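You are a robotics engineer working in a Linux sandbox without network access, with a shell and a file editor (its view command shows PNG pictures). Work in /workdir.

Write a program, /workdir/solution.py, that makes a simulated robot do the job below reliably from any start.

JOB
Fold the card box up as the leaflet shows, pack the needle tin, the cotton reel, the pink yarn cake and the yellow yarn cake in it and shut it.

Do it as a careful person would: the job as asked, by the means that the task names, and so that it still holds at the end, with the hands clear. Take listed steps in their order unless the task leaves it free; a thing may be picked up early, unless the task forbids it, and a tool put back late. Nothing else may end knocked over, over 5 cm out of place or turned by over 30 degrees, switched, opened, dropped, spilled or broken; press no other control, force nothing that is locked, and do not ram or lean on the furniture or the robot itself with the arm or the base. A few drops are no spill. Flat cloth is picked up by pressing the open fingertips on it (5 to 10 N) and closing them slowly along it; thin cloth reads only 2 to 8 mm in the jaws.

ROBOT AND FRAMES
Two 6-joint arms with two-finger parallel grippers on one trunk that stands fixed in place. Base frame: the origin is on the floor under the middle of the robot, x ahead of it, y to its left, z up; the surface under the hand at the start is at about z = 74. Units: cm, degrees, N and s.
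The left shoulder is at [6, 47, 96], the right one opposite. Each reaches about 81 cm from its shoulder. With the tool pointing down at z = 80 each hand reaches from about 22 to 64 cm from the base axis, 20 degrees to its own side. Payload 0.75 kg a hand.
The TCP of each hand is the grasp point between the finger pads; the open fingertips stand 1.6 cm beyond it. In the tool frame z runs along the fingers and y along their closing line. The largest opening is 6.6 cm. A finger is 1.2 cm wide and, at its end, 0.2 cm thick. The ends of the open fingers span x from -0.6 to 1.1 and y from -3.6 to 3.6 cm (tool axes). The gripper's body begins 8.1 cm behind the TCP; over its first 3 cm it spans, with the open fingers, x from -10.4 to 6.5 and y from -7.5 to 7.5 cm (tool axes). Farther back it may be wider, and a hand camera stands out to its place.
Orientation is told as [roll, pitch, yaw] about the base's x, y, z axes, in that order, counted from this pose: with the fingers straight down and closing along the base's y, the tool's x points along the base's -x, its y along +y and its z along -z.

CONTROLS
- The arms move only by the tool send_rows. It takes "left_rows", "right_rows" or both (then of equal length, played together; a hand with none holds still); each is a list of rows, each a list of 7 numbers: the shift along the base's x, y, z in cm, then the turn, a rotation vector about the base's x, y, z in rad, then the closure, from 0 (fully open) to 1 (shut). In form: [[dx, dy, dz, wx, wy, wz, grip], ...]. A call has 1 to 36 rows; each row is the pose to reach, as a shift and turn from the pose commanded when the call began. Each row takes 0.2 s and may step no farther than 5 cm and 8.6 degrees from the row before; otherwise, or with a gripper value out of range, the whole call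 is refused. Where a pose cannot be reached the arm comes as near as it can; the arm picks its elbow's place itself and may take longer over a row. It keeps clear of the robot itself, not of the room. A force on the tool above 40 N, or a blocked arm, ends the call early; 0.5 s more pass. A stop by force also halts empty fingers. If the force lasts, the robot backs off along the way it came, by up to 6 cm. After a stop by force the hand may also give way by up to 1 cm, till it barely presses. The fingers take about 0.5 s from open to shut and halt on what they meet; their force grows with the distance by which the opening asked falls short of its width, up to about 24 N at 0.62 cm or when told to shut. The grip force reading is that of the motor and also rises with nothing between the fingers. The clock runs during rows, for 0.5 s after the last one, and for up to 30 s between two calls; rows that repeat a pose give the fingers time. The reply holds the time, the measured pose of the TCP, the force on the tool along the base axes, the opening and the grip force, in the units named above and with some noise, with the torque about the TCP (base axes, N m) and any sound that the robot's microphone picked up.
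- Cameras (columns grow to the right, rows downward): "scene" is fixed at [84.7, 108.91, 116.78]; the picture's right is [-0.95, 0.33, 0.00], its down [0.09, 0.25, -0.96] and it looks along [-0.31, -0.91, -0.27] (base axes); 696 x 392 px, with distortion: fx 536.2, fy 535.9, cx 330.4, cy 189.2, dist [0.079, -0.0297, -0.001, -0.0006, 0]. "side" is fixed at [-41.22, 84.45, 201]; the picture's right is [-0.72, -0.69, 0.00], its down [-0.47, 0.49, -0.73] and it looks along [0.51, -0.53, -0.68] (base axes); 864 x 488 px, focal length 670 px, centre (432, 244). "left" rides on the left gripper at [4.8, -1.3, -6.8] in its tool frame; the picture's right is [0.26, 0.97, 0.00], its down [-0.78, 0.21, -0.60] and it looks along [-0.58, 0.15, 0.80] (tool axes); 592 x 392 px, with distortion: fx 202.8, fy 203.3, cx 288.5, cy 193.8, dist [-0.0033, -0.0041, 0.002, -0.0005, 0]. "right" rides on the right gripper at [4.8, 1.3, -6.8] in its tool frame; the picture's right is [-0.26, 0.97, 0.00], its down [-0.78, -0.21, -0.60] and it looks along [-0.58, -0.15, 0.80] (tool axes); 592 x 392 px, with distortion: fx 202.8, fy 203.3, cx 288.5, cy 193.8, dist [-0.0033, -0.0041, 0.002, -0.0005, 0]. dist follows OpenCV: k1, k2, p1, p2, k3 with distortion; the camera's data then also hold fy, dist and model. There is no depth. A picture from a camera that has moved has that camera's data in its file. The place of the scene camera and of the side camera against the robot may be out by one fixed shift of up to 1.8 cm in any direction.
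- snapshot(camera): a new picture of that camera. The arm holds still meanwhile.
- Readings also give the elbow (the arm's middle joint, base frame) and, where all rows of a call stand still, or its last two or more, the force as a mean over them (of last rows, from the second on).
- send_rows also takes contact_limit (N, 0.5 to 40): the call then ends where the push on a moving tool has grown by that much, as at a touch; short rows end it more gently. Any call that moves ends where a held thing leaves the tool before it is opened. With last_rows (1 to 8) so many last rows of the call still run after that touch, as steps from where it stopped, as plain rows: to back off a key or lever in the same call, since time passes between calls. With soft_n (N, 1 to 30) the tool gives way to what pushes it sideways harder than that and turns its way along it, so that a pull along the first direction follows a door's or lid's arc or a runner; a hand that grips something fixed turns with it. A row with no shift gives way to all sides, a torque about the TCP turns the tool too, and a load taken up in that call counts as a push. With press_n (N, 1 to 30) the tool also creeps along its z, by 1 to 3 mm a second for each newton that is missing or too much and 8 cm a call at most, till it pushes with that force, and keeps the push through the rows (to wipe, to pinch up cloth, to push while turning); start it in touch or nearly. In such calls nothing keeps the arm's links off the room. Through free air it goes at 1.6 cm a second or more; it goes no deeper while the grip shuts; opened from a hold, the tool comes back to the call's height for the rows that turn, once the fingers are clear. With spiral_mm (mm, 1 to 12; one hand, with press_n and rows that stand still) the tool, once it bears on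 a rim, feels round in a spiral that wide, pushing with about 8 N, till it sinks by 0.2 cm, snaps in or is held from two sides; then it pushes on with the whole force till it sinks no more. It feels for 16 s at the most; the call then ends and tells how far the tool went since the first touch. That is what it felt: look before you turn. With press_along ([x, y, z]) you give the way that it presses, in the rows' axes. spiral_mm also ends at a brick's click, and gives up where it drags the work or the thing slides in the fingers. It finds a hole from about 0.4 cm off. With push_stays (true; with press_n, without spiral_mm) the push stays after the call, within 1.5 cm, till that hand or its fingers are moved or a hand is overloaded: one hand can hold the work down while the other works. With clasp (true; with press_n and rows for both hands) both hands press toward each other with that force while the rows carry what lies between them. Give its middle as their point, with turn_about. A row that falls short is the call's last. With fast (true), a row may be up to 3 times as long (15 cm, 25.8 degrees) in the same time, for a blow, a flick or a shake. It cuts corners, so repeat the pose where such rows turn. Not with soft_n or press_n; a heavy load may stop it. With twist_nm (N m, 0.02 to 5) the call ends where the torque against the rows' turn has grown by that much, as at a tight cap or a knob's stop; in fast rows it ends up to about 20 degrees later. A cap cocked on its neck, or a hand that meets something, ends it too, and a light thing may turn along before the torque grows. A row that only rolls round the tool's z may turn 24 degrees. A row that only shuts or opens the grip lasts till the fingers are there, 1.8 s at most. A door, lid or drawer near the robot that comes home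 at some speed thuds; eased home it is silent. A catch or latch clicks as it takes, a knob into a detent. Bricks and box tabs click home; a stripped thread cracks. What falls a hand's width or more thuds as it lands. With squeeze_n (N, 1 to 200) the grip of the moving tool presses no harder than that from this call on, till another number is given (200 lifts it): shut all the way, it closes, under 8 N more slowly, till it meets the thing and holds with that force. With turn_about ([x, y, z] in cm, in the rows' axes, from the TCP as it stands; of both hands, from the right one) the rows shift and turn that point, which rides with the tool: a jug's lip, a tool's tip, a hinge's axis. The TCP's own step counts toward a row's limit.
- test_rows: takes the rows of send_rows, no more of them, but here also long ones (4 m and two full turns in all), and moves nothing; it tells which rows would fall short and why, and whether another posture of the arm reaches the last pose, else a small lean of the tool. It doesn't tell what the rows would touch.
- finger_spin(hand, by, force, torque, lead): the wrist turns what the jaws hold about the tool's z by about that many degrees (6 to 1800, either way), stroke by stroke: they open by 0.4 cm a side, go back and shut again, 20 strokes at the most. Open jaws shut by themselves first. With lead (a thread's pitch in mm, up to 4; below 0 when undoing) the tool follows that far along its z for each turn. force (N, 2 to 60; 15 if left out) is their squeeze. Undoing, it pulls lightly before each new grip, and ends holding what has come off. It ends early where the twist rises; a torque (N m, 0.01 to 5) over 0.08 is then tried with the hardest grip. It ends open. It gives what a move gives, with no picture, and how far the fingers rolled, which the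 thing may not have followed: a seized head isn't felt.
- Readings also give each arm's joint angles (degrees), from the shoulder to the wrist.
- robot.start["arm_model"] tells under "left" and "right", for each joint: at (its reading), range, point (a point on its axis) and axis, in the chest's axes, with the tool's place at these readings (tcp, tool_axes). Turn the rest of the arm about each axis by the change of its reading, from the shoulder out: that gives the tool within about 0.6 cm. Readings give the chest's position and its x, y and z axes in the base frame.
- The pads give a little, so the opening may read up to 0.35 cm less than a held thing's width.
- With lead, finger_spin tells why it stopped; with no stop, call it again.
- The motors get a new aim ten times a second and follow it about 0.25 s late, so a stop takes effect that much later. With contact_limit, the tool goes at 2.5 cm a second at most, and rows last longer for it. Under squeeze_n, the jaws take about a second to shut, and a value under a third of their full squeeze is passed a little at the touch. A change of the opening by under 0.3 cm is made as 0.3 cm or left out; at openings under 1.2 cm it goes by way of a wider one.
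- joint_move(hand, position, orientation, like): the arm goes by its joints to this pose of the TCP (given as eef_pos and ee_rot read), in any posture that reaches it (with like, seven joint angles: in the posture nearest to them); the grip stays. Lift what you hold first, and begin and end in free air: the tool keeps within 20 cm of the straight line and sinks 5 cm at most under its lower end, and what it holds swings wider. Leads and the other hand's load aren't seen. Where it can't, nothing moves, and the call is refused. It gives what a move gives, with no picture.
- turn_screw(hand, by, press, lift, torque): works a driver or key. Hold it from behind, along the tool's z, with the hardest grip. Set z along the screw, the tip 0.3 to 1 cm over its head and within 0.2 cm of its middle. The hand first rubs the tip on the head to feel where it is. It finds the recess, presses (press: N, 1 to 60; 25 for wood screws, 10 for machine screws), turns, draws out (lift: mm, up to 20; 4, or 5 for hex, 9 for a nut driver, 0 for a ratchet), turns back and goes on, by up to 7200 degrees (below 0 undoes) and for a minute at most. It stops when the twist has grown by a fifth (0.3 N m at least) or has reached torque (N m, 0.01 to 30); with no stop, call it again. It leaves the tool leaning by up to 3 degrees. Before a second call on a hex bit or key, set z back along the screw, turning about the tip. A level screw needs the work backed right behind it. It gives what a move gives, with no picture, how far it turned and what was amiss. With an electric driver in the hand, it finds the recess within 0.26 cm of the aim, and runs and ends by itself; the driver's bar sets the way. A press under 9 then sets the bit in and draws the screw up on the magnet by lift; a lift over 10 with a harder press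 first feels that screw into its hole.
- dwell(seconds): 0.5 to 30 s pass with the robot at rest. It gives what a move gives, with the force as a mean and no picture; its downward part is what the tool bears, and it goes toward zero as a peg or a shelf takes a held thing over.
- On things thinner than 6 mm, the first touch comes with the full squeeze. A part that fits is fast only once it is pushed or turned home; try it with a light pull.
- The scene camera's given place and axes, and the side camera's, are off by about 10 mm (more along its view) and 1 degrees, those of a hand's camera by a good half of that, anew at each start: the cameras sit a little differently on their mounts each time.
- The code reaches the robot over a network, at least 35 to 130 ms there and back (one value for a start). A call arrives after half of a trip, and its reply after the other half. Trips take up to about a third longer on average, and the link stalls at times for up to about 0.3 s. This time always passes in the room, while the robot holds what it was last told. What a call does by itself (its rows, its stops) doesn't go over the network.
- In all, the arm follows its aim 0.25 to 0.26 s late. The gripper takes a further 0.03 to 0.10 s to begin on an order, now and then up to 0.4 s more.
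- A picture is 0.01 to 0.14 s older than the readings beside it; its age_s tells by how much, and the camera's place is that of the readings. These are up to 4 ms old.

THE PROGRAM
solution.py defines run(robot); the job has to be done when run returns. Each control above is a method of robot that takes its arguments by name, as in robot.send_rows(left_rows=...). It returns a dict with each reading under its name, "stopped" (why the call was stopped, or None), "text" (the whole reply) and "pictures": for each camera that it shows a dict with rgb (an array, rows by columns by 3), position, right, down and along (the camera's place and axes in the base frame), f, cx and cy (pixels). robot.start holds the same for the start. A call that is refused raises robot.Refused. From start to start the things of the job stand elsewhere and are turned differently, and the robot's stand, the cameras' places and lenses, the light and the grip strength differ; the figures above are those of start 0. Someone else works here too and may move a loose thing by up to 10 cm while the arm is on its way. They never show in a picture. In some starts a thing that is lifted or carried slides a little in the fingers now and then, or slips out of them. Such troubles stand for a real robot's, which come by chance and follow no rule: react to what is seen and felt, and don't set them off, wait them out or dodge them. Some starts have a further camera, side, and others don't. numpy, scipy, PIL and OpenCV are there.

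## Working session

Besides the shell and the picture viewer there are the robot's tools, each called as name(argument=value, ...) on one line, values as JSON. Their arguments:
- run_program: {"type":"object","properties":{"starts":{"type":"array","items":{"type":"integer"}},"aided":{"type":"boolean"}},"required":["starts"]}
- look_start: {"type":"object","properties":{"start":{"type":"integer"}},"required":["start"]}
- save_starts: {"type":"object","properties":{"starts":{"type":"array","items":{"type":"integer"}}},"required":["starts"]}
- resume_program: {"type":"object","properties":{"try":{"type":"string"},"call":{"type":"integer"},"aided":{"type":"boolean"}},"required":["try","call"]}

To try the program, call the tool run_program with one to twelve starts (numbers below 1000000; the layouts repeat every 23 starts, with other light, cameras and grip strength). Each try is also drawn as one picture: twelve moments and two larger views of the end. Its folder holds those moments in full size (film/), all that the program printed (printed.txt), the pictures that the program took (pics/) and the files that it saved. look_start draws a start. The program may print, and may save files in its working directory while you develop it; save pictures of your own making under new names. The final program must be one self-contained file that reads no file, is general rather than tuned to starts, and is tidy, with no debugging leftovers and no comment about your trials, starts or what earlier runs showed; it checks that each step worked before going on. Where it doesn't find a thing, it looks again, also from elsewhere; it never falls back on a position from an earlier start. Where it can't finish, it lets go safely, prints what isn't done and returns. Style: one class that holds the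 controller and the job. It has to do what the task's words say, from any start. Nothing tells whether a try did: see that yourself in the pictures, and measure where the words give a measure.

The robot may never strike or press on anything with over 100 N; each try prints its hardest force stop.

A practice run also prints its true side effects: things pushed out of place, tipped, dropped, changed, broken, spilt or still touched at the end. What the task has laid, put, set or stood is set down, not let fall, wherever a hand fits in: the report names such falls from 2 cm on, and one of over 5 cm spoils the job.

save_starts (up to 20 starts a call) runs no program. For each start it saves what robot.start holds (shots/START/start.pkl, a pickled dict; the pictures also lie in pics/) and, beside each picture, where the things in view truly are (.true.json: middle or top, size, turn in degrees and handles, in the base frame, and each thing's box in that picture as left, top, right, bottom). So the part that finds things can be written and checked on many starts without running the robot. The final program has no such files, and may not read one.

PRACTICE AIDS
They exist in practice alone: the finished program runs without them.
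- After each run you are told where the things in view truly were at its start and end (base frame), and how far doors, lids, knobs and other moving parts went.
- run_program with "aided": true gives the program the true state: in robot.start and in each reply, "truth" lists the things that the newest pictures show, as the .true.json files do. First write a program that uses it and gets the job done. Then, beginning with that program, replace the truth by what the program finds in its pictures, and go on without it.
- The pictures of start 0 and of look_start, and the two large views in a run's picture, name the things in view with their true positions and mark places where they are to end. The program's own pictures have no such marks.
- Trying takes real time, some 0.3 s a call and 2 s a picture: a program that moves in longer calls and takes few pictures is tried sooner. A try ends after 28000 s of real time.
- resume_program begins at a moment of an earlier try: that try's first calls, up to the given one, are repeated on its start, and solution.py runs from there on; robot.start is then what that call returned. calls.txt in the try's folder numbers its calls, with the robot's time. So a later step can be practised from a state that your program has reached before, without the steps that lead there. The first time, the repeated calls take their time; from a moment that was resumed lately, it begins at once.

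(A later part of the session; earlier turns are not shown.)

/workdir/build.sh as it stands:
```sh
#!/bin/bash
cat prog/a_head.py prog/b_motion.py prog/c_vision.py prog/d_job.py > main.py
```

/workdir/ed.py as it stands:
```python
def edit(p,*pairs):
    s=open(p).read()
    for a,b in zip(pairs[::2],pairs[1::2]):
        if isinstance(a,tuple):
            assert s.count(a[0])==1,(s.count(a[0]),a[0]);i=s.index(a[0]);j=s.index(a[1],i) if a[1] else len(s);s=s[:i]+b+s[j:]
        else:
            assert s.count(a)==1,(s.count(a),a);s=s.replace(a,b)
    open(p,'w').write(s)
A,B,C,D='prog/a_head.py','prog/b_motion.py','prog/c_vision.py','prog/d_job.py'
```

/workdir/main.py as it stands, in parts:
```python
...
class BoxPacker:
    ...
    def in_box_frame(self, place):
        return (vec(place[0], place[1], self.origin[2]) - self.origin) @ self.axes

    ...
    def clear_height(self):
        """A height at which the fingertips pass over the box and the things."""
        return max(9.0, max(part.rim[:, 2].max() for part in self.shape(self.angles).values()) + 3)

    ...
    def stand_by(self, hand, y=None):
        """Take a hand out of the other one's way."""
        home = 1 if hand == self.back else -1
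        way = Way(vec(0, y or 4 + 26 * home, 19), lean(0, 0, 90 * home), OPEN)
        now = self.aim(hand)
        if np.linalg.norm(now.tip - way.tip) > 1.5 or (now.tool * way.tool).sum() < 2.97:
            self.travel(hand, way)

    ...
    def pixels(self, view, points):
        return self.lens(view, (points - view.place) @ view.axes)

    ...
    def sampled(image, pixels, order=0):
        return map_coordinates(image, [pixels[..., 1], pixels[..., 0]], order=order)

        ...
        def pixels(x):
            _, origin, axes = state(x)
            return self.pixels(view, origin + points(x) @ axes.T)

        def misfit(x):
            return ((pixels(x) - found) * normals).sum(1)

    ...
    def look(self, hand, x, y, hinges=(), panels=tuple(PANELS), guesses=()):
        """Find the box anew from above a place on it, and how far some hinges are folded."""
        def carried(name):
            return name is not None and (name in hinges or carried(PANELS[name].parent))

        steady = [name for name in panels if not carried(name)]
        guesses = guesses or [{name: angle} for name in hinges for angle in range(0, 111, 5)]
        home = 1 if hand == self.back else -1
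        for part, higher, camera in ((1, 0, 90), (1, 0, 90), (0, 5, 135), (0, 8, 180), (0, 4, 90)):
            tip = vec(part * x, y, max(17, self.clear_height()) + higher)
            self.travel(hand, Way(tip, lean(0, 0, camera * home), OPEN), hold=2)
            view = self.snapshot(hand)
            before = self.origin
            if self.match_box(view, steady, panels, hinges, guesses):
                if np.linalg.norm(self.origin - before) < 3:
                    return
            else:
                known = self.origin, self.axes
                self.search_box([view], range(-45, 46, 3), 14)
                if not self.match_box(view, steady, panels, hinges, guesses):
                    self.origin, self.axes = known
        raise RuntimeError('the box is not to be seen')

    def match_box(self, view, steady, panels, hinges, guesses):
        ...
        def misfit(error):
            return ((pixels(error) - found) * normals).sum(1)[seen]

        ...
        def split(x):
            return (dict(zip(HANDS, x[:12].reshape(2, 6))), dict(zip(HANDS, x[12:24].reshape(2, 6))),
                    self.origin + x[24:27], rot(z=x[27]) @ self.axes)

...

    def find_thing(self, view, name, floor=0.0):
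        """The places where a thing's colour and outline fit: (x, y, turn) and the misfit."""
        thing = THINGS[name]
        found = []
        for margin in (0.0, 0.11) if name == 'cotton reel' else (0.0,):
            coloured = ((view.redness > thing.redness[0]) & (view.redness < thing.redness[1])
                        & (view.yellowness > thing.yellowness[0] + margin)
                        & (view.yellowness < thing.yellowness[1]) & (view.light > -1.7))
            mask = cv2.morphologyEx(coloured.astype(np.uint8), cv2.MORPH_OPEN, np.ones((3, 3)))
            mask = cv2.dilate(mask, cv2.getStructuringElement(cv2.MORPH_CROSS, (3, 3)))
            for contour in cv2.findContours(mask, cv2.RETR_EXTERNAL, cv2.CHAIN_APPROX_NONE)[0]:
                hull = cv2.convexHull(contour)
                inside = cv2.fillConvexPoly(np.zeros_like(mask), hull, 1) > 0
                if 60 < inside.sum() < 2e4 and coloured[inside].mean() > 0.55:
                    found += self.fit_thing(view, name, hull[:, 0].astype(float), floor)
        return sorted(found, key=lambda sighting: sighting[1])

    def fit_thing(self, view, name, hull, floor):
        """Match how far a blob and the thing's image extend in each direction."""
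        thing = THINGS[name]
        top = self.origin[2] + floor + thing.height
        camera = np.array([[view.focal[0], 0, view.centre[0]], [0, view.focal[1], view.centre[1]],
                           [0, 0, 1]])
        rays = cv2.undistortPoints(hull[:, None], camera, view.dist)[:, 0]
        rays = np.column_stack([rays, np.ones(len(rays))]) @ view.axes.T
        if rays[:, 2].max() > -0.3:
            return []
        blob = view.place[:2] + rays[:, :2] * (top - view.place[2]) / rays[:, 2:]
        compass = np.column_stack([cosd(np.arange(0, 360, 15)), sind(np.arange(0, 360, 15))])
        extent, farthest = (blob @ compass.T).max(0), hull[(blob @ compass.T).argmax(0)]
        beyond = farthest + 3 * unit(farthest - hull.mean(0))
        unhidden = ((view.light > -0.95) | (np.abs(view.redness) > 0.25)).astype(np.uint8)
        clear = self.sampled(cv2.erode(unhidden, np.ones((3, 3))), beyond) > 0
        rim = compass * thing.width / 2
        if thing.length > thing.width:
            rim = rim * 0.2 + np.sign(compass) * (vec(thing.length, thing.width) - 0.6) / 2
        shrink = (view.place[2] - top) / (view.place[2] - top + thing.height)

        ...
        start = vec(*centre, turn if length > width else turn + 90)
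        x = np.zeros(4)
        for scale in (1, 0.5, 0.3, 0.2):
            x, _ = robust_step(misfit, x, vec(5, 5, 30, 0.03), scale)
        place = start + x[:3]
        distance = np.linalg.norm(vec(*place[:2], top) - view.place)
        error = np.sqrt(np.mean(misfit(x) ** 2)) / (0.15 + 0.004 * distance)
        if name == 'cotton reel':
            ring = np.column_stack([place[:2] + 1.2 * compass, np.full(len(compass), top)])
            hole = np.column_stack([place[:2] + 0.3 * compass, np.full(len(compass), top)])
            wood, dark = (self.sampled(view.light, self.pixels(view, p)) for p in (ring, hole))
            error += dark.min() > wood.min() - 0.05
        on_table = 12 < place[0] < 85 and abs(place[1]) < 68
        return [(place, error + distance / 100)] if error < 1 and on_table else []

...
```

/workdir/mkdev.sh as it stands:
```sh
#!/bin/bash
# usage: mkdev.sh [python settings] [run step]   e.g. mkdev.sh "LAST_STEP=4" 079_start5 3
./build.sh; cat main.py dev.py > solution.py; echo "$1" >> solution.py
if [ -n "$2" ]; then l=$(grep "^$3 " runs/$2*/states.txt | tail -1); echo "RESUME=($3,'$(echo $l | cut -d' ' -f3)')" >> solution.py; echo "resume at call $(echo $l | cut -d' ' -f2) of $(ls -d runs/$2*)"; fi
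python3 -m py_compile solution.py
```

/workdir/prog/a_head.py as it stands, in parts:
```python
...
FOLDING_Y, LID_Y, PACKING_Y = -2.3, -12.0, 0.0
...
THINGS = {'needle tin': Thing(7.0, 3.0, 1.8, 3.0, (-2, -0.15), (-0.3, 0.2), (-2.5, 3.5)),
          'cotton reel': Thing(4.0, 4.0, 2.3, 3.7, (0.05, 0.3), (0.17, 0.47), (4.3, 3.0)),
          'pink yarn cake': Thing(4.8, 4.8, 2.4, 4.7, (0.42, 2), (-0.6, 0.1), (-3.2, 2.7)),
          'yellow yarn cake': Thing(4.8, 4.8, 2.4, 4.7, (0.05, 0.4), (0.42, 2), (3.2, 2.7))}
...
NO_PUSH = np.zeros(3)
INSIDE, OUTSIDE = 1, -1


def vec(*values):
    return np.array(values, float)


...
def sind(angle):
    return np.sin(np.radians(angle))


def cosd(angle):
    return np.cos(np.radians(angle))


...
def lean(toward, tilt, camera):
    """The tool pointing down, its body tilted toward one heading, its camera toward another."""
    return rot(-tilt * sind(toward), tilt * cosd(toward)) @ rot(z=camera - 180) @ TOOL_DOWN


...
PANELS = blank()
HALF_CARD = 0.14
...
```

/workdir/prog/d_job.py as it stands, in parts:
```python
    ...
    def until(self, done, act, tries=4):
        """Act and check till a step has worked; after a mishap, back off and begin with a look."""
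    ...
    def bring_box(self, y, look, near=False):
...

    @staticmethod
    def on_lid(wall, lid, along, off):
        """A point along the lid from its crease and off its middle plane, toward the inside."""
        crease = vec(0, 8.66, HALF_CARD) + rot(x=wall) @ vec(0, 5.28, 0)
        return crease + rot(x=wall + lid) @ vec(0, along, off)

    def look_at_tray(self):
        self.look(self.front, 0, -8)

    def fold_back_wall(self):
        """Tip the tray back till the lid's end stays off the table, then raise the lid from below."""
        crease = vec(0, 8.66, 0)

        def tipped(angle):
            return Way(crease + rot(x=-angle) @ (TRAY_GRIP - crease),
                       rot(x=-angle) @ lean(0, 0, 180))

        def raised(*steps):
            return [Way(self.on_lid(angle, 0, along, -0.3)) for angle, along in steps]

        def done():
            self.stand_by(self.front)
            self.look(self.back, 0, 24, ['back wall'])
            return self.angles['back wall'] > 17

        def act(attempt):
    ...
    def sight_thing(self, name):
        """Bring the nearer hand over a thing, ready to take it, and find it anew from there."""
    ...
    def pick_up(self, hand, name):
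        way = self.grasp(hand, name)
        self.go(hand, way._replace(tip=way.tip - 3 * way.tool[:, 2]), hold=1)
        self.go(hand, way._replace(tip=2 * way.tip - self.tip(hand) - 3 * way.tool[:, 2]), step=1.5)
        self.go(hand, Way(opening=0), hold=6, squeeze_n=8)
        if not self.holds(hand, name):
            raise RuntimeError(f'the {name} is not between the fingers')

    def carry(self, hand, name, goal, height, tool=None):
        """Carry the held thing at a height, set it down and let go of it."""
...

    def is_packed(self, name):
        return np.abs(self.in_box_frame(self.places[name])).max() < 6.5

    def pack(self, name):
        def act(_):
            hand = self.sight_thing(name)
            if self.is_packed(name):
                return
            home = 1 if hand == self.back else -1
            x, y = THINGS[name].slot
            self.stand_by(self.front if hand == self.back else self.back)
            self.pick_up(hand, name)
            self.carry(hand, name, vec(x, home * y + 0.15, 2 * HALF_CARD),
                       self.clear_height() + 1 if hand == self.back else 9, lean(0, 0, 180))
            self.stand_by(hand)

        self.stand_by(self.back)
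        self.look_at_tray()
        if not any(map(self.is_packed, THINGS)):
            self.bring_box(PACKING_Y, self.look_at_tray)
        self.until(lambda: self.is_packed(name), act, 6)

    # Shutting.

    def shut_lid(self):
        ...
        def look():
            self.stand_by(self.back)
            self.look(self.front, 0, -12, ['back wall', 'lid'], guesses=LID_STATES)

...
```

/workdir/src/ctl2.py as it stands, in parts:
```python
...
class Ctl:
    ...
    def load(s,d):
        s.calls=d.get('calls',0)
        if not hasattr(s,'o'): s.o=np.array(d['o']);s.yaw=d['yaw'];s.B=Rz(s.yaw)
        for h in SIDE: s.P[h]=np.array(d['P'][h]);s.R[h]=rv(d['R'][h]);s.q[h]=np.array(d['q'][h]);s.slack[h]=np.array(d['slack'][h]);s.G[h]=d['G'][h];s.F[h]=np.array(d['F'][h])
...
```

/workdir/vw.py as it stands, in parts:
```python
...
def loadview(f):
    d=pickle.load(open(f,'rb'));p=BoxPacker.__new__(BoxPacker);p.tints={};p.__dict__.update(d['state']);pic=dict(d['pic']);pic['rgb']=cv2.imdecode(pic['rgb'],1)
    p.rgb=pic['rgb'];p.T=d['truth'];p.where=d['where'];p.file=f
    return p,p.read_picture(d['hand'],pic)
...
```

View /workdir/v/m.png

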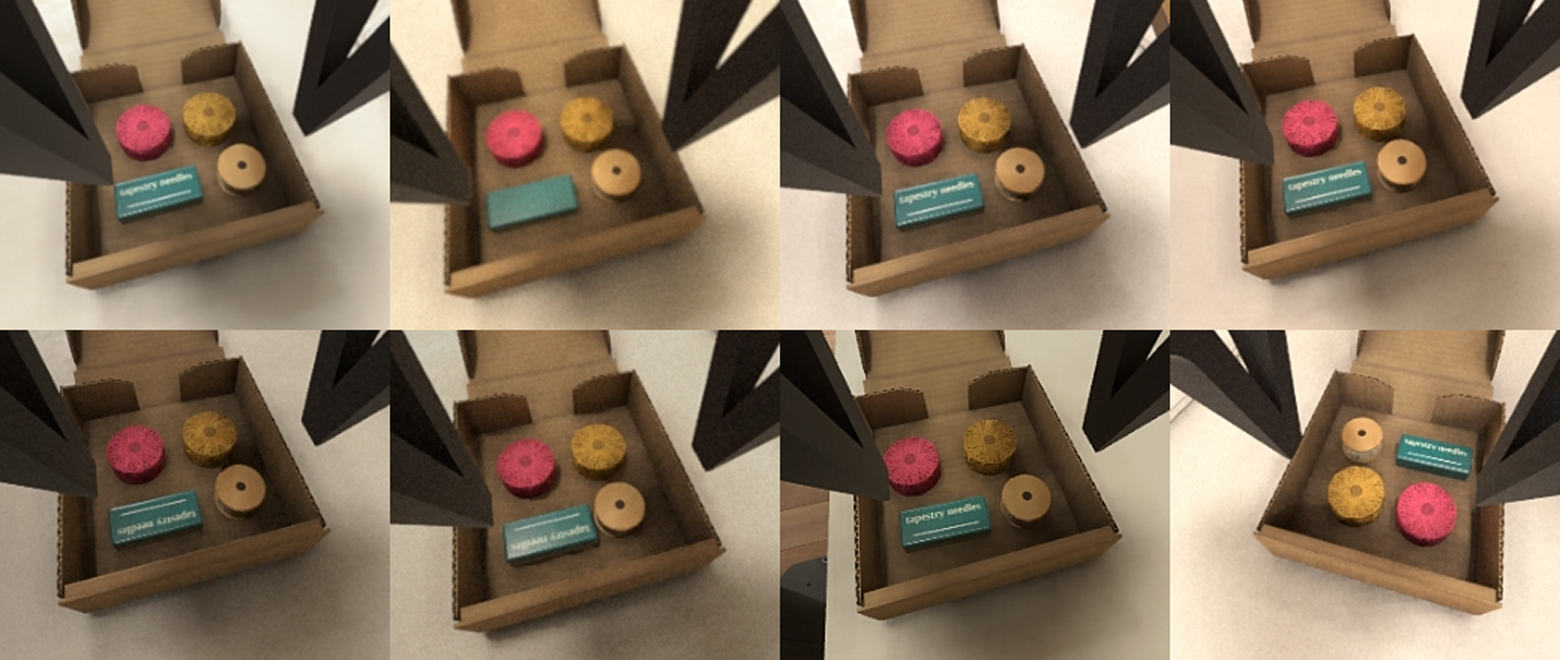

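```bash
cd /workdir; cat > t_in.py <<'E'
from vw import *
def coloured(view,thing,margin=0):
    return ((view.redness > thing.redness[0]) & (view.redness < thing.redness[1])
            & (view.yellowness > thing.yellowness[0] + margin)
            & (view.yellowness < thing.yellowness[1]) & (view.light > -1.7))
def inbox(p,view,name):
    thing=THINGS[name]
    steps=np.arange(-7.5,7.6,0.25)
    grid=np.stack(np.meshgrid(steps,steps,[thing.height+2*HALF_CARD],indexing='ij'),-1)[:,:,0]
    px=p.pixels(view,p.origin+grid@p.axes.T)
    match=p.sampled(coloured(view,thing).astype(np.uint8),px)
    light=p.sampled(view.light,px)
    if name=='cotton reel': match=match*(light>np.median(light)+0.25)
    disc=cv2.getStructuringElement(cv2.MORPH_ELLIPSE,(11,11)).astype(np.float32)
    sc=cv2.filter2D(match.astype(np.float32),-1,disc/disc.sum(),borderType=cv2.BORDER_CONSTANT)
    i=np.unravel_index(sc.argmax(),sc.shape)
    return sc.max(),grid[i][:2]
res={k:([],[]) for k in THINGS}
for f in sorted(glob.glob('runs/08[2-5]*/view*.pkl')):
    d=pickle.load(open(f,'rb'))
    if 'look_at_tray' not in d['where']: continue
    if 'cotton reel' not in d['truth']: continue
    p,v=loadview(f)
    if not p.match_box(v,list(PANELS),tuple(PANELS),(),()): continue
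    for k in THINGS:
        t=p.in_box_frame(p.T[k]['centre']);inside=np.abs(t).max()<7
        s,w=inbox(p,v,k);res[k][int(inside)].append((round(float(s),2),f[5:-4]))
for k in THINGS:
    print(k,len(res[k][0]),len(res[k][1]),'\n out',sorted(res[k][0])[-4:],'\n in',sorted(res[k][1])[:4])
E
./build.sh; python3 t_in.py
```

```text
needle tin 26 18 
 out [(0.0, '083_start9/view264'), (0.0, '083_start9/view274'), (0.0, '083_start9/view395'), (0.0, '083_start9/view411')] 
 in [(0.96, '083_start5/view371'), (0.99, '083_start9/view426'), (0.99, '083_start9/view428'), (1.0, '083_start1/view444')]
cotton reel 33 11 
 out [(1.0, '083_start3/view461'), (1.0, '083_start4/view232'), (1.0, '083_start8/view224'), (1.0, '083_start8/view355')] 
 in [(0.85, '083_start5/view387'), (0.87, '083_start9/view449'), (1.0, '083_start1/view463'), (1.0, '083_start1/view498')]
pink yarn cake 39 5 
 out [(0.0, '083_start9/view411'), (0.0, '083_start9/view426'), (0.0, '083_start9/view428'), (0.0, '083_start9/view449')] 
 in [(1.0, '083_start1/view498'), (1.0, '083_start2/view471'), (1.0, '083_start3/view492'), (1.0, '083_start5/view403')]
yellow yarn cake 44 0 
 out [(0.28, '083_start9/view274'), (0.31, '083_start9/view428'), (0.35, '083_start9/view426'), (0.37, '083_start9/view264')] 
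 in []
```

```bash
cd /workdir; python3 - <<'E'
s=open('t_in.py').read()
s=s.replace("""    disc=cv2.getStructuringElement(cv2.MORPH_ELLIPSE,(11,11)).astype(np.float32)
    sc=cv2.filter2D(match.astype(np.float32),-1,disc/disc.sum(),borderType=cv2.BORDER_CONSTANT)
""","""    radius=np.hypot(*np.mgrid[-12:13,-12:13])/4
    disc,ring=radius<1.4,(radius>2.4)&(radius<3)&(name=='cotton reel')
    sc=cv2.filter2D(match.astype(np.float32),-1,disc/disc.sum()-ring/max(ring.sum(),1))
""").replace("steps=np.arange(-7.5,7.6,0.25)","steps=np.arange(-9,9.1,0.25)").replace("    i=np.unravel","    sc=sc*(np.abs(grid[...,:2]).max(-1)<6.6)\n    i=np.unravel")
open('t_in.py','w').write(s)
E
python3 t_in.py
```

```text
needle tin 26 18 
 out [(0.0, '083_start9/view264'), (0.0, '083_start9/view274'), (0.0, '083_start9/view395'), (0.0, '083_start9/view411')] 
 in [(0.95, '083_start5/view371'), (0.98, '083_start9/view426'), (0.98, '083_start9/view428'), (0.99, '083_start3/view492')]
cotton reel 33 11 
 out [(0.63, '083_start5/view346'), (0.65, '083_start1/view444'), (0.65, '083_start8/view234'), (0.76, '083_start2/view439')] 
 in [(0.7, '083_start3/view492'), (0.71, '083_start2/view454'), (0.72, '083_start2/view471'), (0.76, '083_start5/view387')]
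pink yarn cake 39 5 
 out [(0.0, '083_start9/view411'), (0.0, '083_start9/view426'), (0.0, '083_start9/view428'), (0.0, '083_start9/view449')] 
 in [(1.0, '083_start1/view498'), (1.0, '083_start2/view471'), (1.0, '083_start3/view492'), (1.0, '083_start5/view403')]
yellow yarn cake 44 0 
 out [(0.28, '083_start9/view274'), (0.31, '083_start9/view428'), (0.34, '083_start9/view426'), (0.37, '083_start9/view264')] 
 in []
```

```bash
cd /workdir; python3 - <<'E'
s=open('t_in.py').read()
i=s.index("def inbox");j=s.index("res={")
s=s[:i]+'''def inbox(p,view,name):
    thing=THINGS[name]
    steps=np.arange(-6.6,6.7,0.2)
    grid=np.stack(np.meshgrid(steps,steps,[thing.height+2*HALF_CARD],indexing='ij'),-1).reshape(-1,3)
    compass=np.array([(cosd(a),sind(a),0) for a in range(0,360,30)])
    ring=p.pixels(view,p.origin+(grid[:,None]+1.2*compass)@p.axes.T)
    score=p.sampled(coloured(view,thing).astype(np.uint8),ring).mean(1)
    if name=='cotton reel':
        dip=p.sampled(view.light,ring).min(1)-p.sampled(view.light,p.pixels(view,p.origin+grid@p.axes.T))
        score=(score>0.6)*dip
    return score.max(),grid[score.argmax()][:2]
'''+s[j:]
open('t_in.py','w').write(s)
E
python3 t_in.py
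```

```text
needle tin 26 18 
 out [(0.0, '083_start9/view264'), (0.0, '083_start9/view274'), (0.0, '083_start9/view395'), (0.0, '083_start9/view411')] 
 in [(1.0, '083_start1/view444'), (1.0, '083_start1/view463'), (1.0, '083_start1/view498'), (1.0, '083_start2/view439')]
cotton reel 33 11 
 out [(0.11, '083_start4/view242'), (0.12, '083_start2/view439'), (0.13, '083_start9/view426'), (0.14, '083_start8/view340')] 
 in [(0.54, '083_start2/view471'), (0.56, '083_start2/view454'), (0.66, '083_start1/view498'), (0.69, '083_start1/view463')]
pink yarn cake 39 5 
 out [(0.0, '083_start9/view411'), (0.0, '083_start9/view426'), (0.0, '083_start9/view428'), (0.0, '083_start9/view449')] 
 in [(1.0, '083_start1/view498'), (1.0, '083_start2/view471'), (1.0, '083_start3/view492'), (1.0, '083_start5/view403')]
yellow yarn cake 44 0 
 out [(0.42, '083_start9/view264'), (0.42, '083_start9/view274'), (0.42, '083_start9/view426'), (0.5, '083_start9/view428')] 
 in []
```

```bash
cd /workdir; python3 - <<'E'
from ed import *
edit(A,"INSIDE, OUTSIDE = 1, -1\n","INSIDE, OUTSIDE = 1, -1\nCOMPASS = np.array([(np.cos(a), np.sin(a), 0) for a in np.radians(np.arange(0, 360, 15))])\n")
edit(C,
"""                if np.linalg.norm(self.origin - before) < 3:
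                    return
""","""                if np.linalg.norm(self.origin - before) < 3:
                    return view
""",
("    def find_thing(self, view","            mask = cv2.morphologyEx"),
'''    @staticmethod
    def coloured(view, name, margin=0.0):
        thing = THINGS[name]
        return ((view.redness > thing.redness[0]) & (view.redness < thing.redness[1])
                & (view.yellowness > thing.yellowness[0] + margin)
                & (view.yellowness < thing.yellowness[1]) & (view.light > -1.7)).astype(np.uint8)

    def shows_in_box(self, view, name):
        """Whether a thing's top is seen over the box's floor; the reel is told by its hole."""
        steps = np.arange(-6.6, 6.7, 0.2)
        spots = np.array([(x, y, THINGS[name].height + 2 * HALF_CARD) for x in steps for y in steps])
        middle, ring = (self.pixels(view, self.origin + points @ self.axes.T)
                        for points in (spots, spots[:, None] + 1.2 * COMPASS))
        share = self.sampled(self.coloured(view, name), ring).mean(1)
        if name == 'cotton reel':
            hole = self.sampled(view.light, ring).min(1) - self.sampled(view.light, middle)
            return ((share > 0.5) & (hole > 0.25)).any()
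        return share.max() > 0.75

    def find_thing(self, view, name):
        """The places where a thing's colour and outline fit: (x, y, turn) and the misfit."""
        found = []
        for margin in (0.0, 0.11) if name == 'cotton reel' else (0.0,):
            coloured = self.coloured(view, name, margin)
''',
"coloured.astype(np.uint8), cv2.MORPH_OPEN","coloured, cv2.MORPH_OPEN",
"hull[:, 0].astype(float), floor)","hull[:, 0].astype(float))",
"def fit_thing(self, view, name, hull, floor):","def fit_thing(self, view, name, hull):",
"self.origin[2] + floor + thing.height","self.origin[2] + thing.height",
"        compass = np.column_stack([cosd(np.arange(0, 360, 15)), sind(np.arange(0, 360, 15))])\n","        compass = COMPASS[:, :2]\n",
"""            ring = np.column_stack([place[:2] + 1.2 * compass, np.full(len(compass), top)])
            hole = np.column_stack([place[:2] + 0.3 * compass, np.full(len(compass), top)])
            wood, dark = (self.sampled(view.light, self.pixels(view, p)) for p in (ring, hole))
""","""            rings = vec(*place[:2], top) + np.array([1.2 * COMPASS, 0.3 * COMPASS])
            wood, dark = self.sampled(view.light, self.pixels(view, rings))
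""")
edit(D,
"        self.look(self.front, 0, -8)\n","        return self.look(self.front, 0, -8)\n",
("    def is_packed(self","    # Shutting."),
'''    def pack(self, name):
        def done():
            self.stand_by(self.back)
            view = self.look_at_tray()
            handled = np.abs(self.in_box_frame(self.places[name])).max() < 22
            return handled and self.shows_in_box(view, name)

        def act(_):
            if len(self.places) == len(THINGS):
                self.bring_box(PACKING_Y, self.look_at_tray)
            hand = self.sight_thing(name)
            home = 1 if hand == self.back else -1
            x, y = THINGS[name].slot
            self.stand_by(self.front if hand == self.back else self.back)
            self.pick_up(hand, name)
            self.carry(hand, name, vec(x, home * y + 0.15, 2 * HALF_CARD),
                       self.clear_height() + 1 if hand == self.back else 9, lean(0, 0, 180))
        self.until(done, act, 6)
        del self.places[name]

''')
E
./build.sh; cat > t_in.py <<'E'
from vw import *
res={k:[0,0,[]] for k in THINGS}
for f in sorted(glob.glob('runs/%s*/view*.pkl'%sys.argv[1])):
    d=pickle.load(open(f,'rb'))
    if 'look_at_tray' not in d['where'] and 'look:' not in d['where'].split('<')[1]: continue
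    if 'cotton reel' not in d['truth']: continue
    p,v=loadview(f)
    if p.angles['back wall']>45 or not p.match_box(v,list(PANELS),tuple(PANELS),(),()): continue
    for k in THINGS:
        t=p.in_box_frame(p.T[k]['centre']);inside=np.abs(t).max()<7
        s=p.shows_in_box(v,k);res[k][int(inside)]+=1
        if s!=inside: res[k][2].append((inside,f[5:-4]))
for k in THINGS: print(k,res[k])
E
python3 t_in.py '08[2-5]'
```

```text
needle tin [26, 20, []]
cotton reel [33, 13, []]
pink yarn cake [39, 7, []]
yellow yarn cake [44, 2, []]
```

```bash
cd /workdir; ./mkdev.sh "MAX_MISHAPS=5"
```

```text
(no output)
```

run_program(starts=[10,11,12,13,14,15,16,17,18,19,20,21], aided=true)

```text
start 10: the program ran to its end; ended at 972 s after 479 calls; force stops 0; side effects: none; picture: runs/086_start10/film.png
truly, at the start (base frame, cm): card box middle [39.5, -4.7, 74.1], turned 26.0 degrees; needle tin middle [34.4, -43.9, 74.9], turned -5.0 degrees; card box inside top [39.5, -4.6, 74.3], turned 26.0 degrees; cotton reel middle [30.7, -26.4, 75.1], turned 158.0 degrees; pink yarn cake middle [32.2, 38.4, 75.2], turned 127.0 degrees; yellow yarn cake middle [48.1, 39.0, 75.2], turned -121.0 degrees; card box right lid wing middle [38.5, 19.8, 74.1], turned to 0.0 degrees (shut 90.0, open 0.0); card box lid middle [29.8, 15.2, 74.1], turned to 0.0 degrees (shut 90.0, open 0.0); card box right back ear middle [44.3, 10.1, 74.1], turned to 0.0 degrees (shut 90.0, open 0.0); card box back wall middle [34.6, 5.5, 74.1], turned to -0.0 degrees (shut 90.0, open 0.0); card box left side middle [29.8, -9.5, 74.1], turned to -0.0 degrees (shut 90.0, open 0.0); card box left front ear middle [34.8, -19.6, 74.1], turned to -0.0 degrees (shut 90.0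, open 0.0); card box lid flap middle [25.3, 24.5, 74.1], turned to 0.0 degrees (shut 90.0, open 0.0); card box front wall middle [44.5, -14.9, 74.1], turned to -0.0 degrees (shut 90.0, open 0.0); card box wall top middle [45.8, -17.6, 74.1], turned to -0.0 degrees (shut 90.0, open 0.0); card box left lid wing middle [20.9, 11.2, 74.1], turned to 0.0 degrees (shut 90.0, open 0.0)
truly, at the end (base frame, cm): card box middle [39.6, -0.4, 74.1], turned 1.0 degrees; needle tin middle [37.3, -4.0, 75.2], turned 1.0 degrees; card box inside top [39.6, -0.2, 74.3], turned 1.0 degrees; cotton reel middle [43.8, -3.1, 75.4], turned 138.0 degrees; pink yarn cake middle [36.2, 2.4, 75.5], turned 145.0 degrees; yellow yarn cake middle [42.4, 2.5, 75.5], turned -109.0 degrees; card box wall top middle [39.8, -8.7, 79.5], turned to 83.6 degrees (shut 90.0, open 0.0); card box front wall middle [39.8, -9.0, 76.8], turned to 89.5 degrees (shut 90.0, open 0.0); card box inner wall middle [39.8, -8.3, 76.9], turned to 95.6 degrees (shut 90.0, open 0.0); card box lid flap middle [39.8, -7.9, 77.2], turned to 87.3 degrees (shut 90.0, open 0.0); card box left front ear middle [34.5, -8.8, 76.8], turned to 89.6 degrees (shut 90.0, open 0.0); card box right front ear middle [45.0, -8.6, 76.8], turned to 89.6 degrees (shut 90.0, open 0.0); card box lid middle [39.5, 0.3, 79.4], turned to 92.4 degrees (shut 90.0, open 0.0); card box back wall middle [39.3, 8.4, 76.8], turned to 87.6 degrees (shut 90.0, open 0.0); card box left back ear middle [34.1, 7.8, 76.8], turned to 89.5 degrees (shut 90.0, open 0.0); card box right back ear middle [44.6, 8.1, 76.8], turned to 89.5 degrees (shut 90.0, open 0.0)
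truly, parts that move: card box right lid wing turns from 90 (shut) to 0 (open) degrees: 0 at the start, 0 to 159 on the way, 94.2 at the end; card box lid turns from 90 (shut) to 0 (open) degrees: 0 at the start, -1.5 to 92.4 on the way, 92.4 at the end; card box right back ear turns from 90 (shut) to 0 (open) degrees: 0 at the start, -30.7 to 155.7 on the way, 89.5 at the end; card box back wall turns from 90 (shut) to 0 (open) degrees: -0 at the start, -0.1 to 90.5 on the way, 87.6 at the end; card box left side turns from 90 (shut) to 0 (open) degrees: -0 at the start, -0 to 142.9 on the way, 89.5 at the end; card box left front ear turns from 90 (shut) to 0 (open) degrees: -0 at the start, -18.6 to 156.4 on the way, 89.6 at the end; card box lid flap turns from 90 (shut) to 0 (open) degrees: 0 at the start, 0 to 130.4 on the way, 87.3 at the end; card box front wall turns from 90 (shut) to 0 (open) degrees: -0 at the start, -0.1 to 90.6 on the way, 89.5 at the end
The box is folded, packed and shut.
t=972 front wall=89.5 wall top=83.6 inner wall=95.6 back wall=87.6 lid=92.4 flap=87.3 side+1=89.5 front ear+1=89.6 back ear+1=89.5 wing+1=94.2 side-1=89.5 front ear-1=89.6 back ear-1=89.5 wing-1=94.8

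start 11: the program ran to its end; ended at 976 s after 471 calls; force stops 0; side effects: none; picture: runs/086_start11/film.png
truly, at the start (base frame, cm): card box middle [34.2, 4.4, 74.1], turned 11.0 degrees; needle tin middle [35.8, -35.1, 74.9], turned -16.0 degrees; card box inside top [34.2, 4.6, 74.3], turned 11.0 degrees; cotton reel middle [36.9, -21.2, 75.1], turned -39.0 degrees; pink yarn cake middle [28.7, 49.5, 75.2], turned 146.0 degrees; yellow yarn cake middle [47.9, 32.3, 75.2], turned 23.0 degrees; card box right lid wing middle [39.4, 28.4, 74.1], turned to 0.0 degrees (shut 90.0, open 0.0); card box lid middle [29.9, 26.1, 74.1], turned to 0.0 degrees (shut 90.0, open 0.0); card box lid flap middle [27.9, 36.3, 74.1], turned to 0.0 degrees (shut 90.0, open 0.0); card box back wall middle [32.0, 15.5, 74.1], turned to -0.0 degrees (shut 90.0, open 0.0); card box right back ear middle [42.6, 17.6, 74.1], turned to 0.0 degrees (shut 90.0, open 0.0); card box left lid wing middle [20.3, 24.6, 74.1], turned to 0.0 degrees (shut 90.0, open 0.0); card box wall top middle [37.0, -9.6, 74.1], turned to -0.0 degrees (shut 90.0, open 0.0); card box left back ear middle [21.5, 13.4, 74.1], turned to 0.0 degrees (shut 90.0, open 0.0); card box inner wall middle [37.6, -12.5, 74.1], turned to -0.0 degrees (shut 90.0, open 0.0); card box front wall middle [36.4, -6.7, 74.1], turned to -0.0 degrees (shut 90.0, open 0.0)
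truly, at the end (base frame, cm): card box middle [39.9, -0.6, 74.1], turned -1.0 degrees; needle tin middle [37.4, -4.0, 75.2], turned -1.0 degrees; card box inside top [39.9, -0.5, 74.3], turned -1.0 degrees; cotton reel middle [44.1, -3.8, 75.4], turned -28.0 degrees; pink yarn cake middle [36.7, 2.4, 75.5], turned 139.0 degrees; yellow yarn cake middle [43.0, 1.8, 75.5], turned 28.0 degrees; card box wall top middle [39.7, -9.0, 79.5], turned to 84.7 degrees (shut 90.0, open 0.0); card box front wall middle [39.7, -9.3, 76.8], turned to 89.5 degrees (shut 90.0, open 0.0); card box inner wall middle [39.7, -8.6, 76.9], turned to 94.5 degrees (shut 90.0, open 0.0); card box lid flap middle [39.7, -8.1, 77.2], turned to 87.4 degrees (shut 90.0, open 0.0); card box right front ear middle [45.0, -9.1, 76.8], turned to 89.6 degrees (shut 90.0, open 0.0); card box left front ear middle [34.5, -8.8, 76.8], turned to 89.6 degrees (shut 90.0, open 0.0); card box lid middle [39.9, 0.1, 79.4], turned to 92.4 degrees (shut 90.0, open 0.0); card box back wall middle [40.1, 8.1, 76.8], turned to 87.6 degrees (shut 90.0, open 0.0); card box right back ear middle [45.4, 7.6, 76.8], turned to 89.5 degrees (shut 90.0, open 0.0); card box left back ear middle [34.9, 7.8, 76.8], turned to 89.5 degrees (shut 90.0, open 0.0)
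truly, parts that move: card box right lid wing turns from 90 (shut) to 0 (open) degrees: 0 at the start, 0 to 159.7 on the way, 94.2 at the end; card box lid turns from 90 (shut) to 0 (open) degrees: 0 at the start, -1.5 to 92.4 on the way, 92.4 at the end; card box lid flap turns from 90 (shut) to 0 (open) degrees: 0 at the start, 0 to 131.4 on the way, 87.4 at the end; card box back wall turns from 90 (shut) to 0 (open) degrees: -0 at the start, -0.4 to 90.5 on the way, 87.6 at the end; card box right back ear turns from 90 (shut) to 0 (open) degrees: 0 at the start, -28.7 to 155.3 on the way, 89.5 at the end; card box left lid wing turns from 90 (shut) to 0 (open) degrees: 0 at the start, 0 to 161 on the way, 95.2 at the end; card box wall top turns from 90 (shut) to 0 (open) degrees: -0 at the start, -0 to 97.2 on the way, 84.7 at the end; card box left back ear turns from 90 (shut) to 0 (open) degrees: 0 at the start, -24.2 to 156.3 on the way, 89.5 at the end
The box is folded, packed and shut.
t=976 front wall=89.5 wall top=84.7 inner wall=94.5 back wall=87.6 lid=92.4 flap=87.4 side+1=89.5 front ear+1=89.6 back ear+1=89.5 wing+1=94.2 side-1=89.0 front ear-1=89.6 back ear-1=89.5 wing-1=95.2

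start 12: the program ran to its end; ended at 472 s after 232 calls; force stops 0; side effects: none; picture: runs/086_start12/film.png
truly, at the start (base frame, cm): card box middle [41.5, -0.7, 74.1], turned 23.0 degrees; needle tin middle [42.6, -35.3, 74.9], turned 62.0 degrees; card box inside top [41.4, -0.6, 74.3], turned 23.0 degrees; cotton reel middle [50.9, -46.1, 75.1], turned -140.0 degrees; pink yarn cake middle [48.8, 33.5, 75.2], turned 65.0 degrees; yellow yarn cake middle [65.1, 24.0, 75.2], turned 110.0 degrees; card box back wall middle [37.0, 9.7, 74.1], turned to -0.0 degrees (shut 90.0, open 0.0); card box lid middle [32.7, 19.6, 74.1], turned to -0.0 degrees (shut 90.0, open 0.0); card box left back ear middle [27.1, 5.3, 74.1], turned to 0.0 degrees (shut 90.0, open 0.0); card box left lid wing middle [23.6, 16.0, 74.1], turned to 0.0 degrees (shut 90.0, open 0.0); card box right lid wing middle [41.5, 23.8, 74.1], turned to 0.0 degrees (shut 90.0, open 0.0); card box right back ear middle [46.9, 13.9, 74.1], turned to 0.0 degrees (shut 90.0, open 0.0); card box lid flap middle [28.6, 29.1, 74.1], turned to 0.0 degrees (shut 90.0, open 0.0); card box left side middle [31.5, -5.0, 74.1], turned to -0.0 degrees (shut 90.0, open 0.0); card box left front ear middle [36.0, -15.4, 74.1], turned to -0.0 degrees (shut 90.0, open 0.0); card box right side middle [51.4, 3.5, 74.1], turned to -0.0 degrees (shut 90.0, open 0.0)
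truly, at the end (base frame, cm): card box middle [40.3, -3.0, 74.1], turned 1.0 degrees; needle tin middle [42.6, -35.3, 74.9], turned 62.0 degrees; card box inside top [40.2, -2.8, 74.3], turned 1.0 degrees; cotton reel middle [50.9, -46.1, 75.1], turned -140.0 degrees; pink yarn cake middle [54.0, 42.2, 75.2], turned 67.0 degrees; yellow yarn cake middle [65.1, 24.0, 75.2], turned 110.0 degrees; card box left front ear middle [30.5, -13.8, 76.8], turned to -39.6 degrees (shut 90.0, open 0.0); card box right back ear middle [48.9, 8.4, 76.8], turned to -12.5 degrees (shut 90.0, open 0.0); card box front wall middle [40.5, -14.3, 74.2], turned to 0.0 degrees (shut 90.0, open 0.0); card box wall top middle [40.6, -17.3, 74.2], turned to -0.1 degrees (shut 90.0, open 0.0); card box back wall middle [40.0, 8.3, 74.1], turned to -0.0 degrees (shut 90.0, open 0.0); card box inner wall middle [40.7, -20.2, 74.2], turned to -0.0 degrees (shut 90.0, open 0.0); card box left back ear middle [30.0, 7.4, 76.8], turned to -39.1 degrees (shut 90.0, open 0.0); card box right front ear middle [49.5, -13.9, 76.8], turned to -12.5 degrees (shut 90.0, open 0.0); card box left side middle [32.1, -3.2, 76.8], turned to 89.3 degrees (shut 90.0, open 0.0); card box lid middle [39.7, 19.1, 74.1], turned to -0.0 degrees (shut 90.0, open 0.0)
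truly, parts that move: card box back wall turns from 90 (shut) to 0 (open) degrees: -0 at the start, -0 to 0.1 on the way, -0 at the end; card box lid turns from 90 (shut) to 0 (open) degrees: -0 at the start, -0 to 0.1 on the way, -0 at the end; card box left back ear turns from 90 (shut) to 0 (open) degrees: 0 at the start, -70.2 to 0.3 on the way, -39.1 at the end; card box left lid wing turns from 90 (shut) to 0 (open) degrees: 0 at the start, 0 to 0.4 on the way, 0.4 at the end; card box right lid wing turns from 90 (shut) to 0 (open) degrees: 0 at the start, 0 to 0.4 on the way, 0.4 at the end; card box right back ear turns from 90 (shut) to 0 (open) degrees: 0 at the start, -27.9 to 0.2 on the way, -12.5 at the end; card box lid flap turns from 90 (shut) to 0 (open) degrees: 0 at the start, 0 to 0.1 on the way, 0.1 at the end; card box left side turns from 90 (shut) to 0 (open) degrees: -0 at the start, -0 to 158.4 on the way, 89.3 at the end
[45] MISHAP until:771 | put_aside:897 | pick_up:1359 the pink yarn cake is not between the fingers
[192] MISHAP until:771 | act:1066 the ear is not between the fingers
[202] MISHAP until:771 | act:1066 the ear is not between the fingers
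[212] MISHAP until:771 | act:1066 the ear is not between the fingers
[222] MISHAP until:771 | act:1066 the ear is not between the fingers
[228] MISHAP run:1481 | f:1578 | fold_ears:1079 | fold_ear:1071 | until:774 it did not work in several tries
enough
t=472 side+1=86.7 front ear+1=-12.5 back ear+1=-12.5 side-1=89.3 front ear-1=-39.6 back ear-1=-39.1

start 13: the program ran to its end; ended at 944 s after 455 calls; force stops 0; side effects: none; picture: runs/086_start13/film.png
truly, at the start (base frame, cm): card box middle [48.0, -6.8, 74.1], turned 9.0 degrees; needle tin middle [54.8, -49.4, 74.9], turned -87.0 degrees; card box inside top [48.0, -6.6, 74.3], turned 9.0 degrees; cotton reel middle [45.8, -49.7, 75.1], turned -146.0 degrees; pink yarn cake middle [52.1, 33.3, 75.2], turned -133.0 degrees; yellow yarn cake middle [40.9, 45.8, 75.2], turned 18.0 degrees; card box left lid wing middle [35.0, 14.0, 74.1], turned to 0.0 degrees (shut 90.0, open 0.0); card box left back ear middle [35.6, 2.7, 74.1], turned to 0.0 degrees (shut 90.0, open 0.0); card box lid middle [44.7, 15.1, 74.1], turned to 0.0 degrees (shut 90.0, open 0.0); card box left front ear middle [39.0, -19.5, 74.1], turned to -0.0 degrees (shut 90.0, open 0.0); card box back wall middle [46.3, 4.4, 74.1], turned to -0.0 degrees (shut 90.0, open 0.0); card box left side middle [37.3, -8.4, 74.1], turned to -0.0 degrees (shut 90.0, open 0.0); card box lid flap middle [43.2, 25.3, 74.1], turned to 0.0 degrees (shut 90.0, open 0.0); card box front wall middle [49.7, -18.0, 74.1], turned to -0.0 degrees (shut 90.0, open 0.0); card box wall top middle [50.1, -21.0, 74.1], turned to -0.0 degrees (shut 90.0, open 0.0); card box inner wall middle [50.6, -23.9, 74.1], turned to -0.0 degrees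 (shut 90.0, open 0.0)
truly, at the end (base frame, cm): card box middle [40.1, -0.9, 74.1], turned -1.0 degrees; needle tin middle [37.6, -4.6, 75.2], turned 178.0 degrees; card box inside top [40.1, -0.7, 74.3], turned -1.0 degrees; cotton reel middle [44.3, -4.1, 75.4], turned -145.0 degrees; pink yarn cake middle [36.9, 2.0, 75.5], turned -128.0 degrees; yellow yarn cake middle [43.0, 1.6, 75.5], turned 18.0 degrees; card box wall top middle [39.9, -9.2, 79.5], turned to 85.1 degrees (shut 90.0, open 0.0); card box front wall middle [39.9, -9.5, 76.8], turned to 89.5 degrees (shut 90.0, open 0.0); card box inner wall middle [39.9, -8.8, 76.9], turned to 94.1 degrees (shut 90.0, open 0.0); card box lid flap middle [40.0, -8.4, 77.2], turned to 87.2 degrees (shut 90.0, open 0.0); card box left front ear middle [34.7, -9.1, 76.8], turned to 89.6 degrees (shut 90.0, open 0.0); card box lid middle [40.1, -0.1, 79.4], turned to 92.6 degrees (shut 90.0, open 0.0); card box back wall middle [40.3, 7.9, 76.8], turned to 87.7 degrees (shut 90.0, open 0.0); card box left back ear middle [35.1, 7.6, 76.8], turned to 89.5 degrees (shut 90.0, open 0.0); card box right back ear middle [45.6, 7.4, 76.8], turned to 89.5 degrees (shut 90.0, open 0.0); card box left lid wing middle [32.7, -0.3, 77.4], turned to 96.8 degrees (shut 90.0, open 0.0)
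truly, parts that move: card box left lid wing turns from 90 (shut) to 0 (open) degrees: 0 at the start, 0 to 163 on the way, 96.8 at the end; card box left back ear turns from 90 (shut) to 0 (open) degrees: 0 at the start, -19.5 to 156 on the way, 89.5 at the end; card box lid turns from 90 (shut) to 0 (open) degrees: 0 at the start, -2.1 to 92.6 on the way, 92.6 at the end; card box left front ear turns from 90 (shut) to 0 (open) degrees: -0 at the start, -19.5 to 156.4 on the way, 89.6 at the end; card box back wall turns from 90 (shut) to 0 (open) degrees: -0 at the start, -0.5 to 90.5 on the way, 87.7 at the end; card box left side turns from 90 (shut) to 0 (open) degrees: -0 at the start, -0 to 143.3 on the way, 89 at the end; card box lid flap turns from 90 (shut) to 0 (open) degrees: 0 at the start, -17.2 to 130.9 on the way, 87.2 at the end; card box front wall turns from 90 (shut) to 0 (open) degrees: -0 at the start, -0.1 to 90.5 on the way, 89.5 at the end
The box is folded, packed and shut.
t=944 front wall=89.5 wall top=85.1 inner wall=94.1 back wall=87.7 lid=92.6 flap=87.2 side+1=89.5 front ear+1=89.6 back ear+1=89.5 wing+1=95.2 side-1=89.0 front ear-1=89.6 back ear-1=89.5 wing-1=96.8

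start 14: the program ran to its end; ended at 1037 s after 495 calls; force stops 0; side effects: none; picture: runs/086_start14/film.png
truly, at the start (base frame, cm): card box middle [42.7, -5.1, 74.1], turned 28.0 degrees; needle tin middle [58.9, -45.1, 74.9], turned -73.0 degrees; card box inside top [42.6, -5.0, 74.3], turned 28.0 degrees; cotton reel middle [48.8, -44.0, 75.1], turned 59.0 degrees; pink yarn cake middle [37.9, 32.8, 75.2], turned 105.0 degrees; yellow yarn cake middle [50.4, 27.4, 75.2], turned 143.0 degrees; card box back wall middle [37.3, 4.8, 74.1], turned to -0.0 degrees (shut 90.0, open 0.0); card box lid middle [32.1, 14.3, 74.1], turned to -0.0 degrees (shut 90.0, open 0.0); card box left back ear middle [27.8, -0.4, 74.1], turned to 0.0 degrees (shut 90.0, open 0.0); card box left lid wing middle [23.4, 10.0, 74.1], turned to 0.0 degrees (shut 90.0, open 0.0); card box right back ear middle [46.8, 9.9, 74.1], turned to 0.0 degrees (shut 90.0, open 0.0); card box right lid wing middle [40.5, 19.3, 74.1], turned to 0.0 degrees (shut 90.0, open 0.0); card box left side middle [33.1, -10.3, 74.1], turned to -0.0 degrees (shut 90.0, open 0.0); card box lid flap middle [27.2, 23.4, 74.1], turned to 0.0 degrees (shut 90.0, open 0.0); card box right side middle [52.2, 0.0, 74.1], turned to -0.0 degrees (shut 90.0, open 0.0); card box left front ear middle [38.5, -20.2, 74.1], turned to -0.0 degrees (shut 90.0, open 0.0)
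truly, at the end (base frame, cm): card box middle [39.7, 0.1, 74.1], turned 0.0 degrees; needle tin middle [37.0, -3.3, 75.2], turned 1.0 degrees; card box inside top [39.7, 0.3, 74.3], turned 0.0 degrees; cotton reel middle [43.8, -3.0, 75.4], turned 55.0 degrees; pink yarn cake middle [36.1, 2.8, 75.5], turned 113.0 degrees; yellow yarn cake middle [42.6, 2.6, 75.5], turned 147.0 degrees; card box wall top middle [39.7, -8.3, 79.5], turned to 83.8 degrees (shut 90.0, open 0.0); card box front wall middle [39.7, -8.6, 76.8], turned to 89.5 degrees (shut 90.0, open 0.0); card box inner wall middle [39.7, -7.9, 76.9], turned to 95.4 degrees (shut 90.0, open 0.0); card box lid flap middle [39.7, -7.4, 77.1], turned to 87.0 degrees (shut 90.0, open 0.0); card box right front ear middle [45.0, -8.3, 76.8], turned to 89.6 degrees (shut 90.0, open 0.0); card box left front ear middle [34.5, -8.3, 76.8], turned to 89.6 degrees (shut 90.0, open 0.0); card box lid middle [39.7, 0.8, 79.4], turned to 92.8 degrees (shut 90.0, open 0.0); card box back wall middle [39.7, 8.9, 76.8], turned to 87.7 degrees (shut 90.0, open 0.0); card box left back ear middle [34.5, 8.4, 76.8], turned to 89.7 degrees (shut 90.0, open 0.0); card box right back ear middle [44.9, 8.4, 76.8], turned to 89.5 degrees (shut 90.0, open 0.0)
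truly, parts that move: card box back wall turns from 90 (shut) to 0 (open) degrees: -0 at the start, -0.3 to 90.5 on the way, 87.7 at the end; card box lid turns from 90 (shut) to 0 (open) degrees: -0 at the start, -1.5 to 92.8 on the way, 92.8 at the end; card box left back ear turns from 90 (shut) to 0 (open) degrees: 0 at the start, -22.1 to 156.4 on the way, 89.7 at the end; card box left lid wing turns from 90 (shut) to 0 (open) degrees: 0 at the start, 0 to 160.7 on the way, 95.1 at the end; card box right back ear turns from 90 (shut) to 0 (open) degrees: 0 at the start, -28.8 to 156.1 on the way, 89.5 at the end; card box right lid wing turns from 90 (shut) to 0 (open) degrees: 0 at the start, 0 to 163.8 on the way, 97.1 at the end; card box left side turns from 90 (shut) to 0 (open) degrees: -0 at the start, -0 to 144.2 on the way, 89.6 at the end; card box lid flap turns from 90 (shut) to 0 (open) degrees: 0 at the start, 0 to 126.8 on the way, 87 at the end
The box is folded, packed and shut.
t=1037 front wall=89.5 wall top=83.8 inner wall=95.4 back wall=87.7 lid=92.8 flap=87.0 side+1=89.5 front ear+1=89.6 back ear+1=89.5 wing+1=97.1 side-1=89.6 front ear-1=89.6 back ear-1=89.7 wing-1=95.1

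start 15: the program ran to its end; ended at 927 s after 442 calls; force stops 0; side effects: none; picture: runs/086_start15/film.png
truly, at the start (base frame, cm): card box middle [42.5, -13.3, 74.1], turned 9.0 degrees; needle tin middle [45.7, -49.3, 74.9], turned -98.0 degrees; card box inside top [42.5, -13.1, 74.3], turned 9.0 degrees; cotton reel middle [59.7, -27.3, 75.1], turned -81.0 degrees; pink yarn cake middle [36.2, 38.3, 75.2], turned -116.0 degrees; yellow yarn cake middle [59.0, 33.3, 75.2], turned 8.0 degrees; card box inner wall middle [45.2, -30.3, 74.1], turned to -0.0 degrees (shut 90.0, open 0.0); card box wall top middle [44.8, -27.4, 74.1], turned to -0.0 degrees (shut 90.0, open 0.0); card box front wall middle [44.3, -24.5, 74.1], turned to -0.0 degrees (shut 90.0, open 0.0); card box left front ear middle [33.6, -26.1, 74.1], turned to -0.0 degrees (shut 90.0, open 0.0); card box right front ear middle [55.0, -22.7, 74.1], turned to -0.0 degrees (shut 90.0, open 0.0); card box left side middle [31.8, -15.0, 74.1], turned to 0.0 degrees (shut 90.0, open 0.0); card box left lid wing middle [29.3, 7.4, 74.1], turned to 0.0 degrees (shut 90.0, open 0.0); card box right side middle [53.2, -11.6, 74.1], turned to -0.0 degrees (shut 90.0, open 0.0); card box lid middle [39.0, 8.6, 74.1], turned to 0.0 degrees (shut 90.0, open 0.0); card box left back ear middle [30.1, -3.9, 74.1], turned to 0.0 degrees (shut 90.0, open 0.0)
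truly, at the end (base frame, cm): card box middle [39.2, -0.5, 74.1], turned -1.0 degrees; needle tin middle [36.6, -3.9, 75.2], turned 178.0 degrees; card box inside top [39.2, -0.3, 74.3], turned -1.0 degrees; cotton reel middle [42.8, -3.8, 75.4], turned -72.0 degrees; pink yarn cake middle [36.1, 2.2, 75.5], turned -103.0 degrees; yellow yarn cake middle [41.9, 1.9, 75.5], turned 125.0 degrees; card box wall top middle [39.1, -8.9, 79.5], turned to 85.7 degrees (shut 90.0, open 0.0); card box front wall middle [39.1, -9.2, 76.8], turned to 89.5 degrees (shut 90.0, open 0.0); card box inner wall middle [39.1, -8.5, 76.9], turned to 93.5 degrees (shut 90.0, open 0.0); card box lid flap middle [39.1, -8.0, 77.2], turned to 87.3 degrees (shut 90.0, open 0.0); card box left front ear middle [33.9, -8.8, 76.8], turned to 89.6 degrees (shut 90.0, open 0.0); card box right front ear middle [44.4, -8.9, 76.8], turned to 89.6 degrees (shut 90.0, open 0.0); card box lid middle [39.3, 0.2, 79.4], turned to 92.4 degrees (shut 90.0, open 0.0); card box back wall middle [39.4, 8.3, 76.8], turned to 87.7 degrees (shut 90.0, open 0.0); card box right back ear middle [44.6, 7.8, 76.8], turned to 89.5 degrees (shut 90.0, open 0.0); card box left back ear middle [34.1, 7.9, 76.8], turned to 89.6 degrees (shut 90.0, open 0.0)
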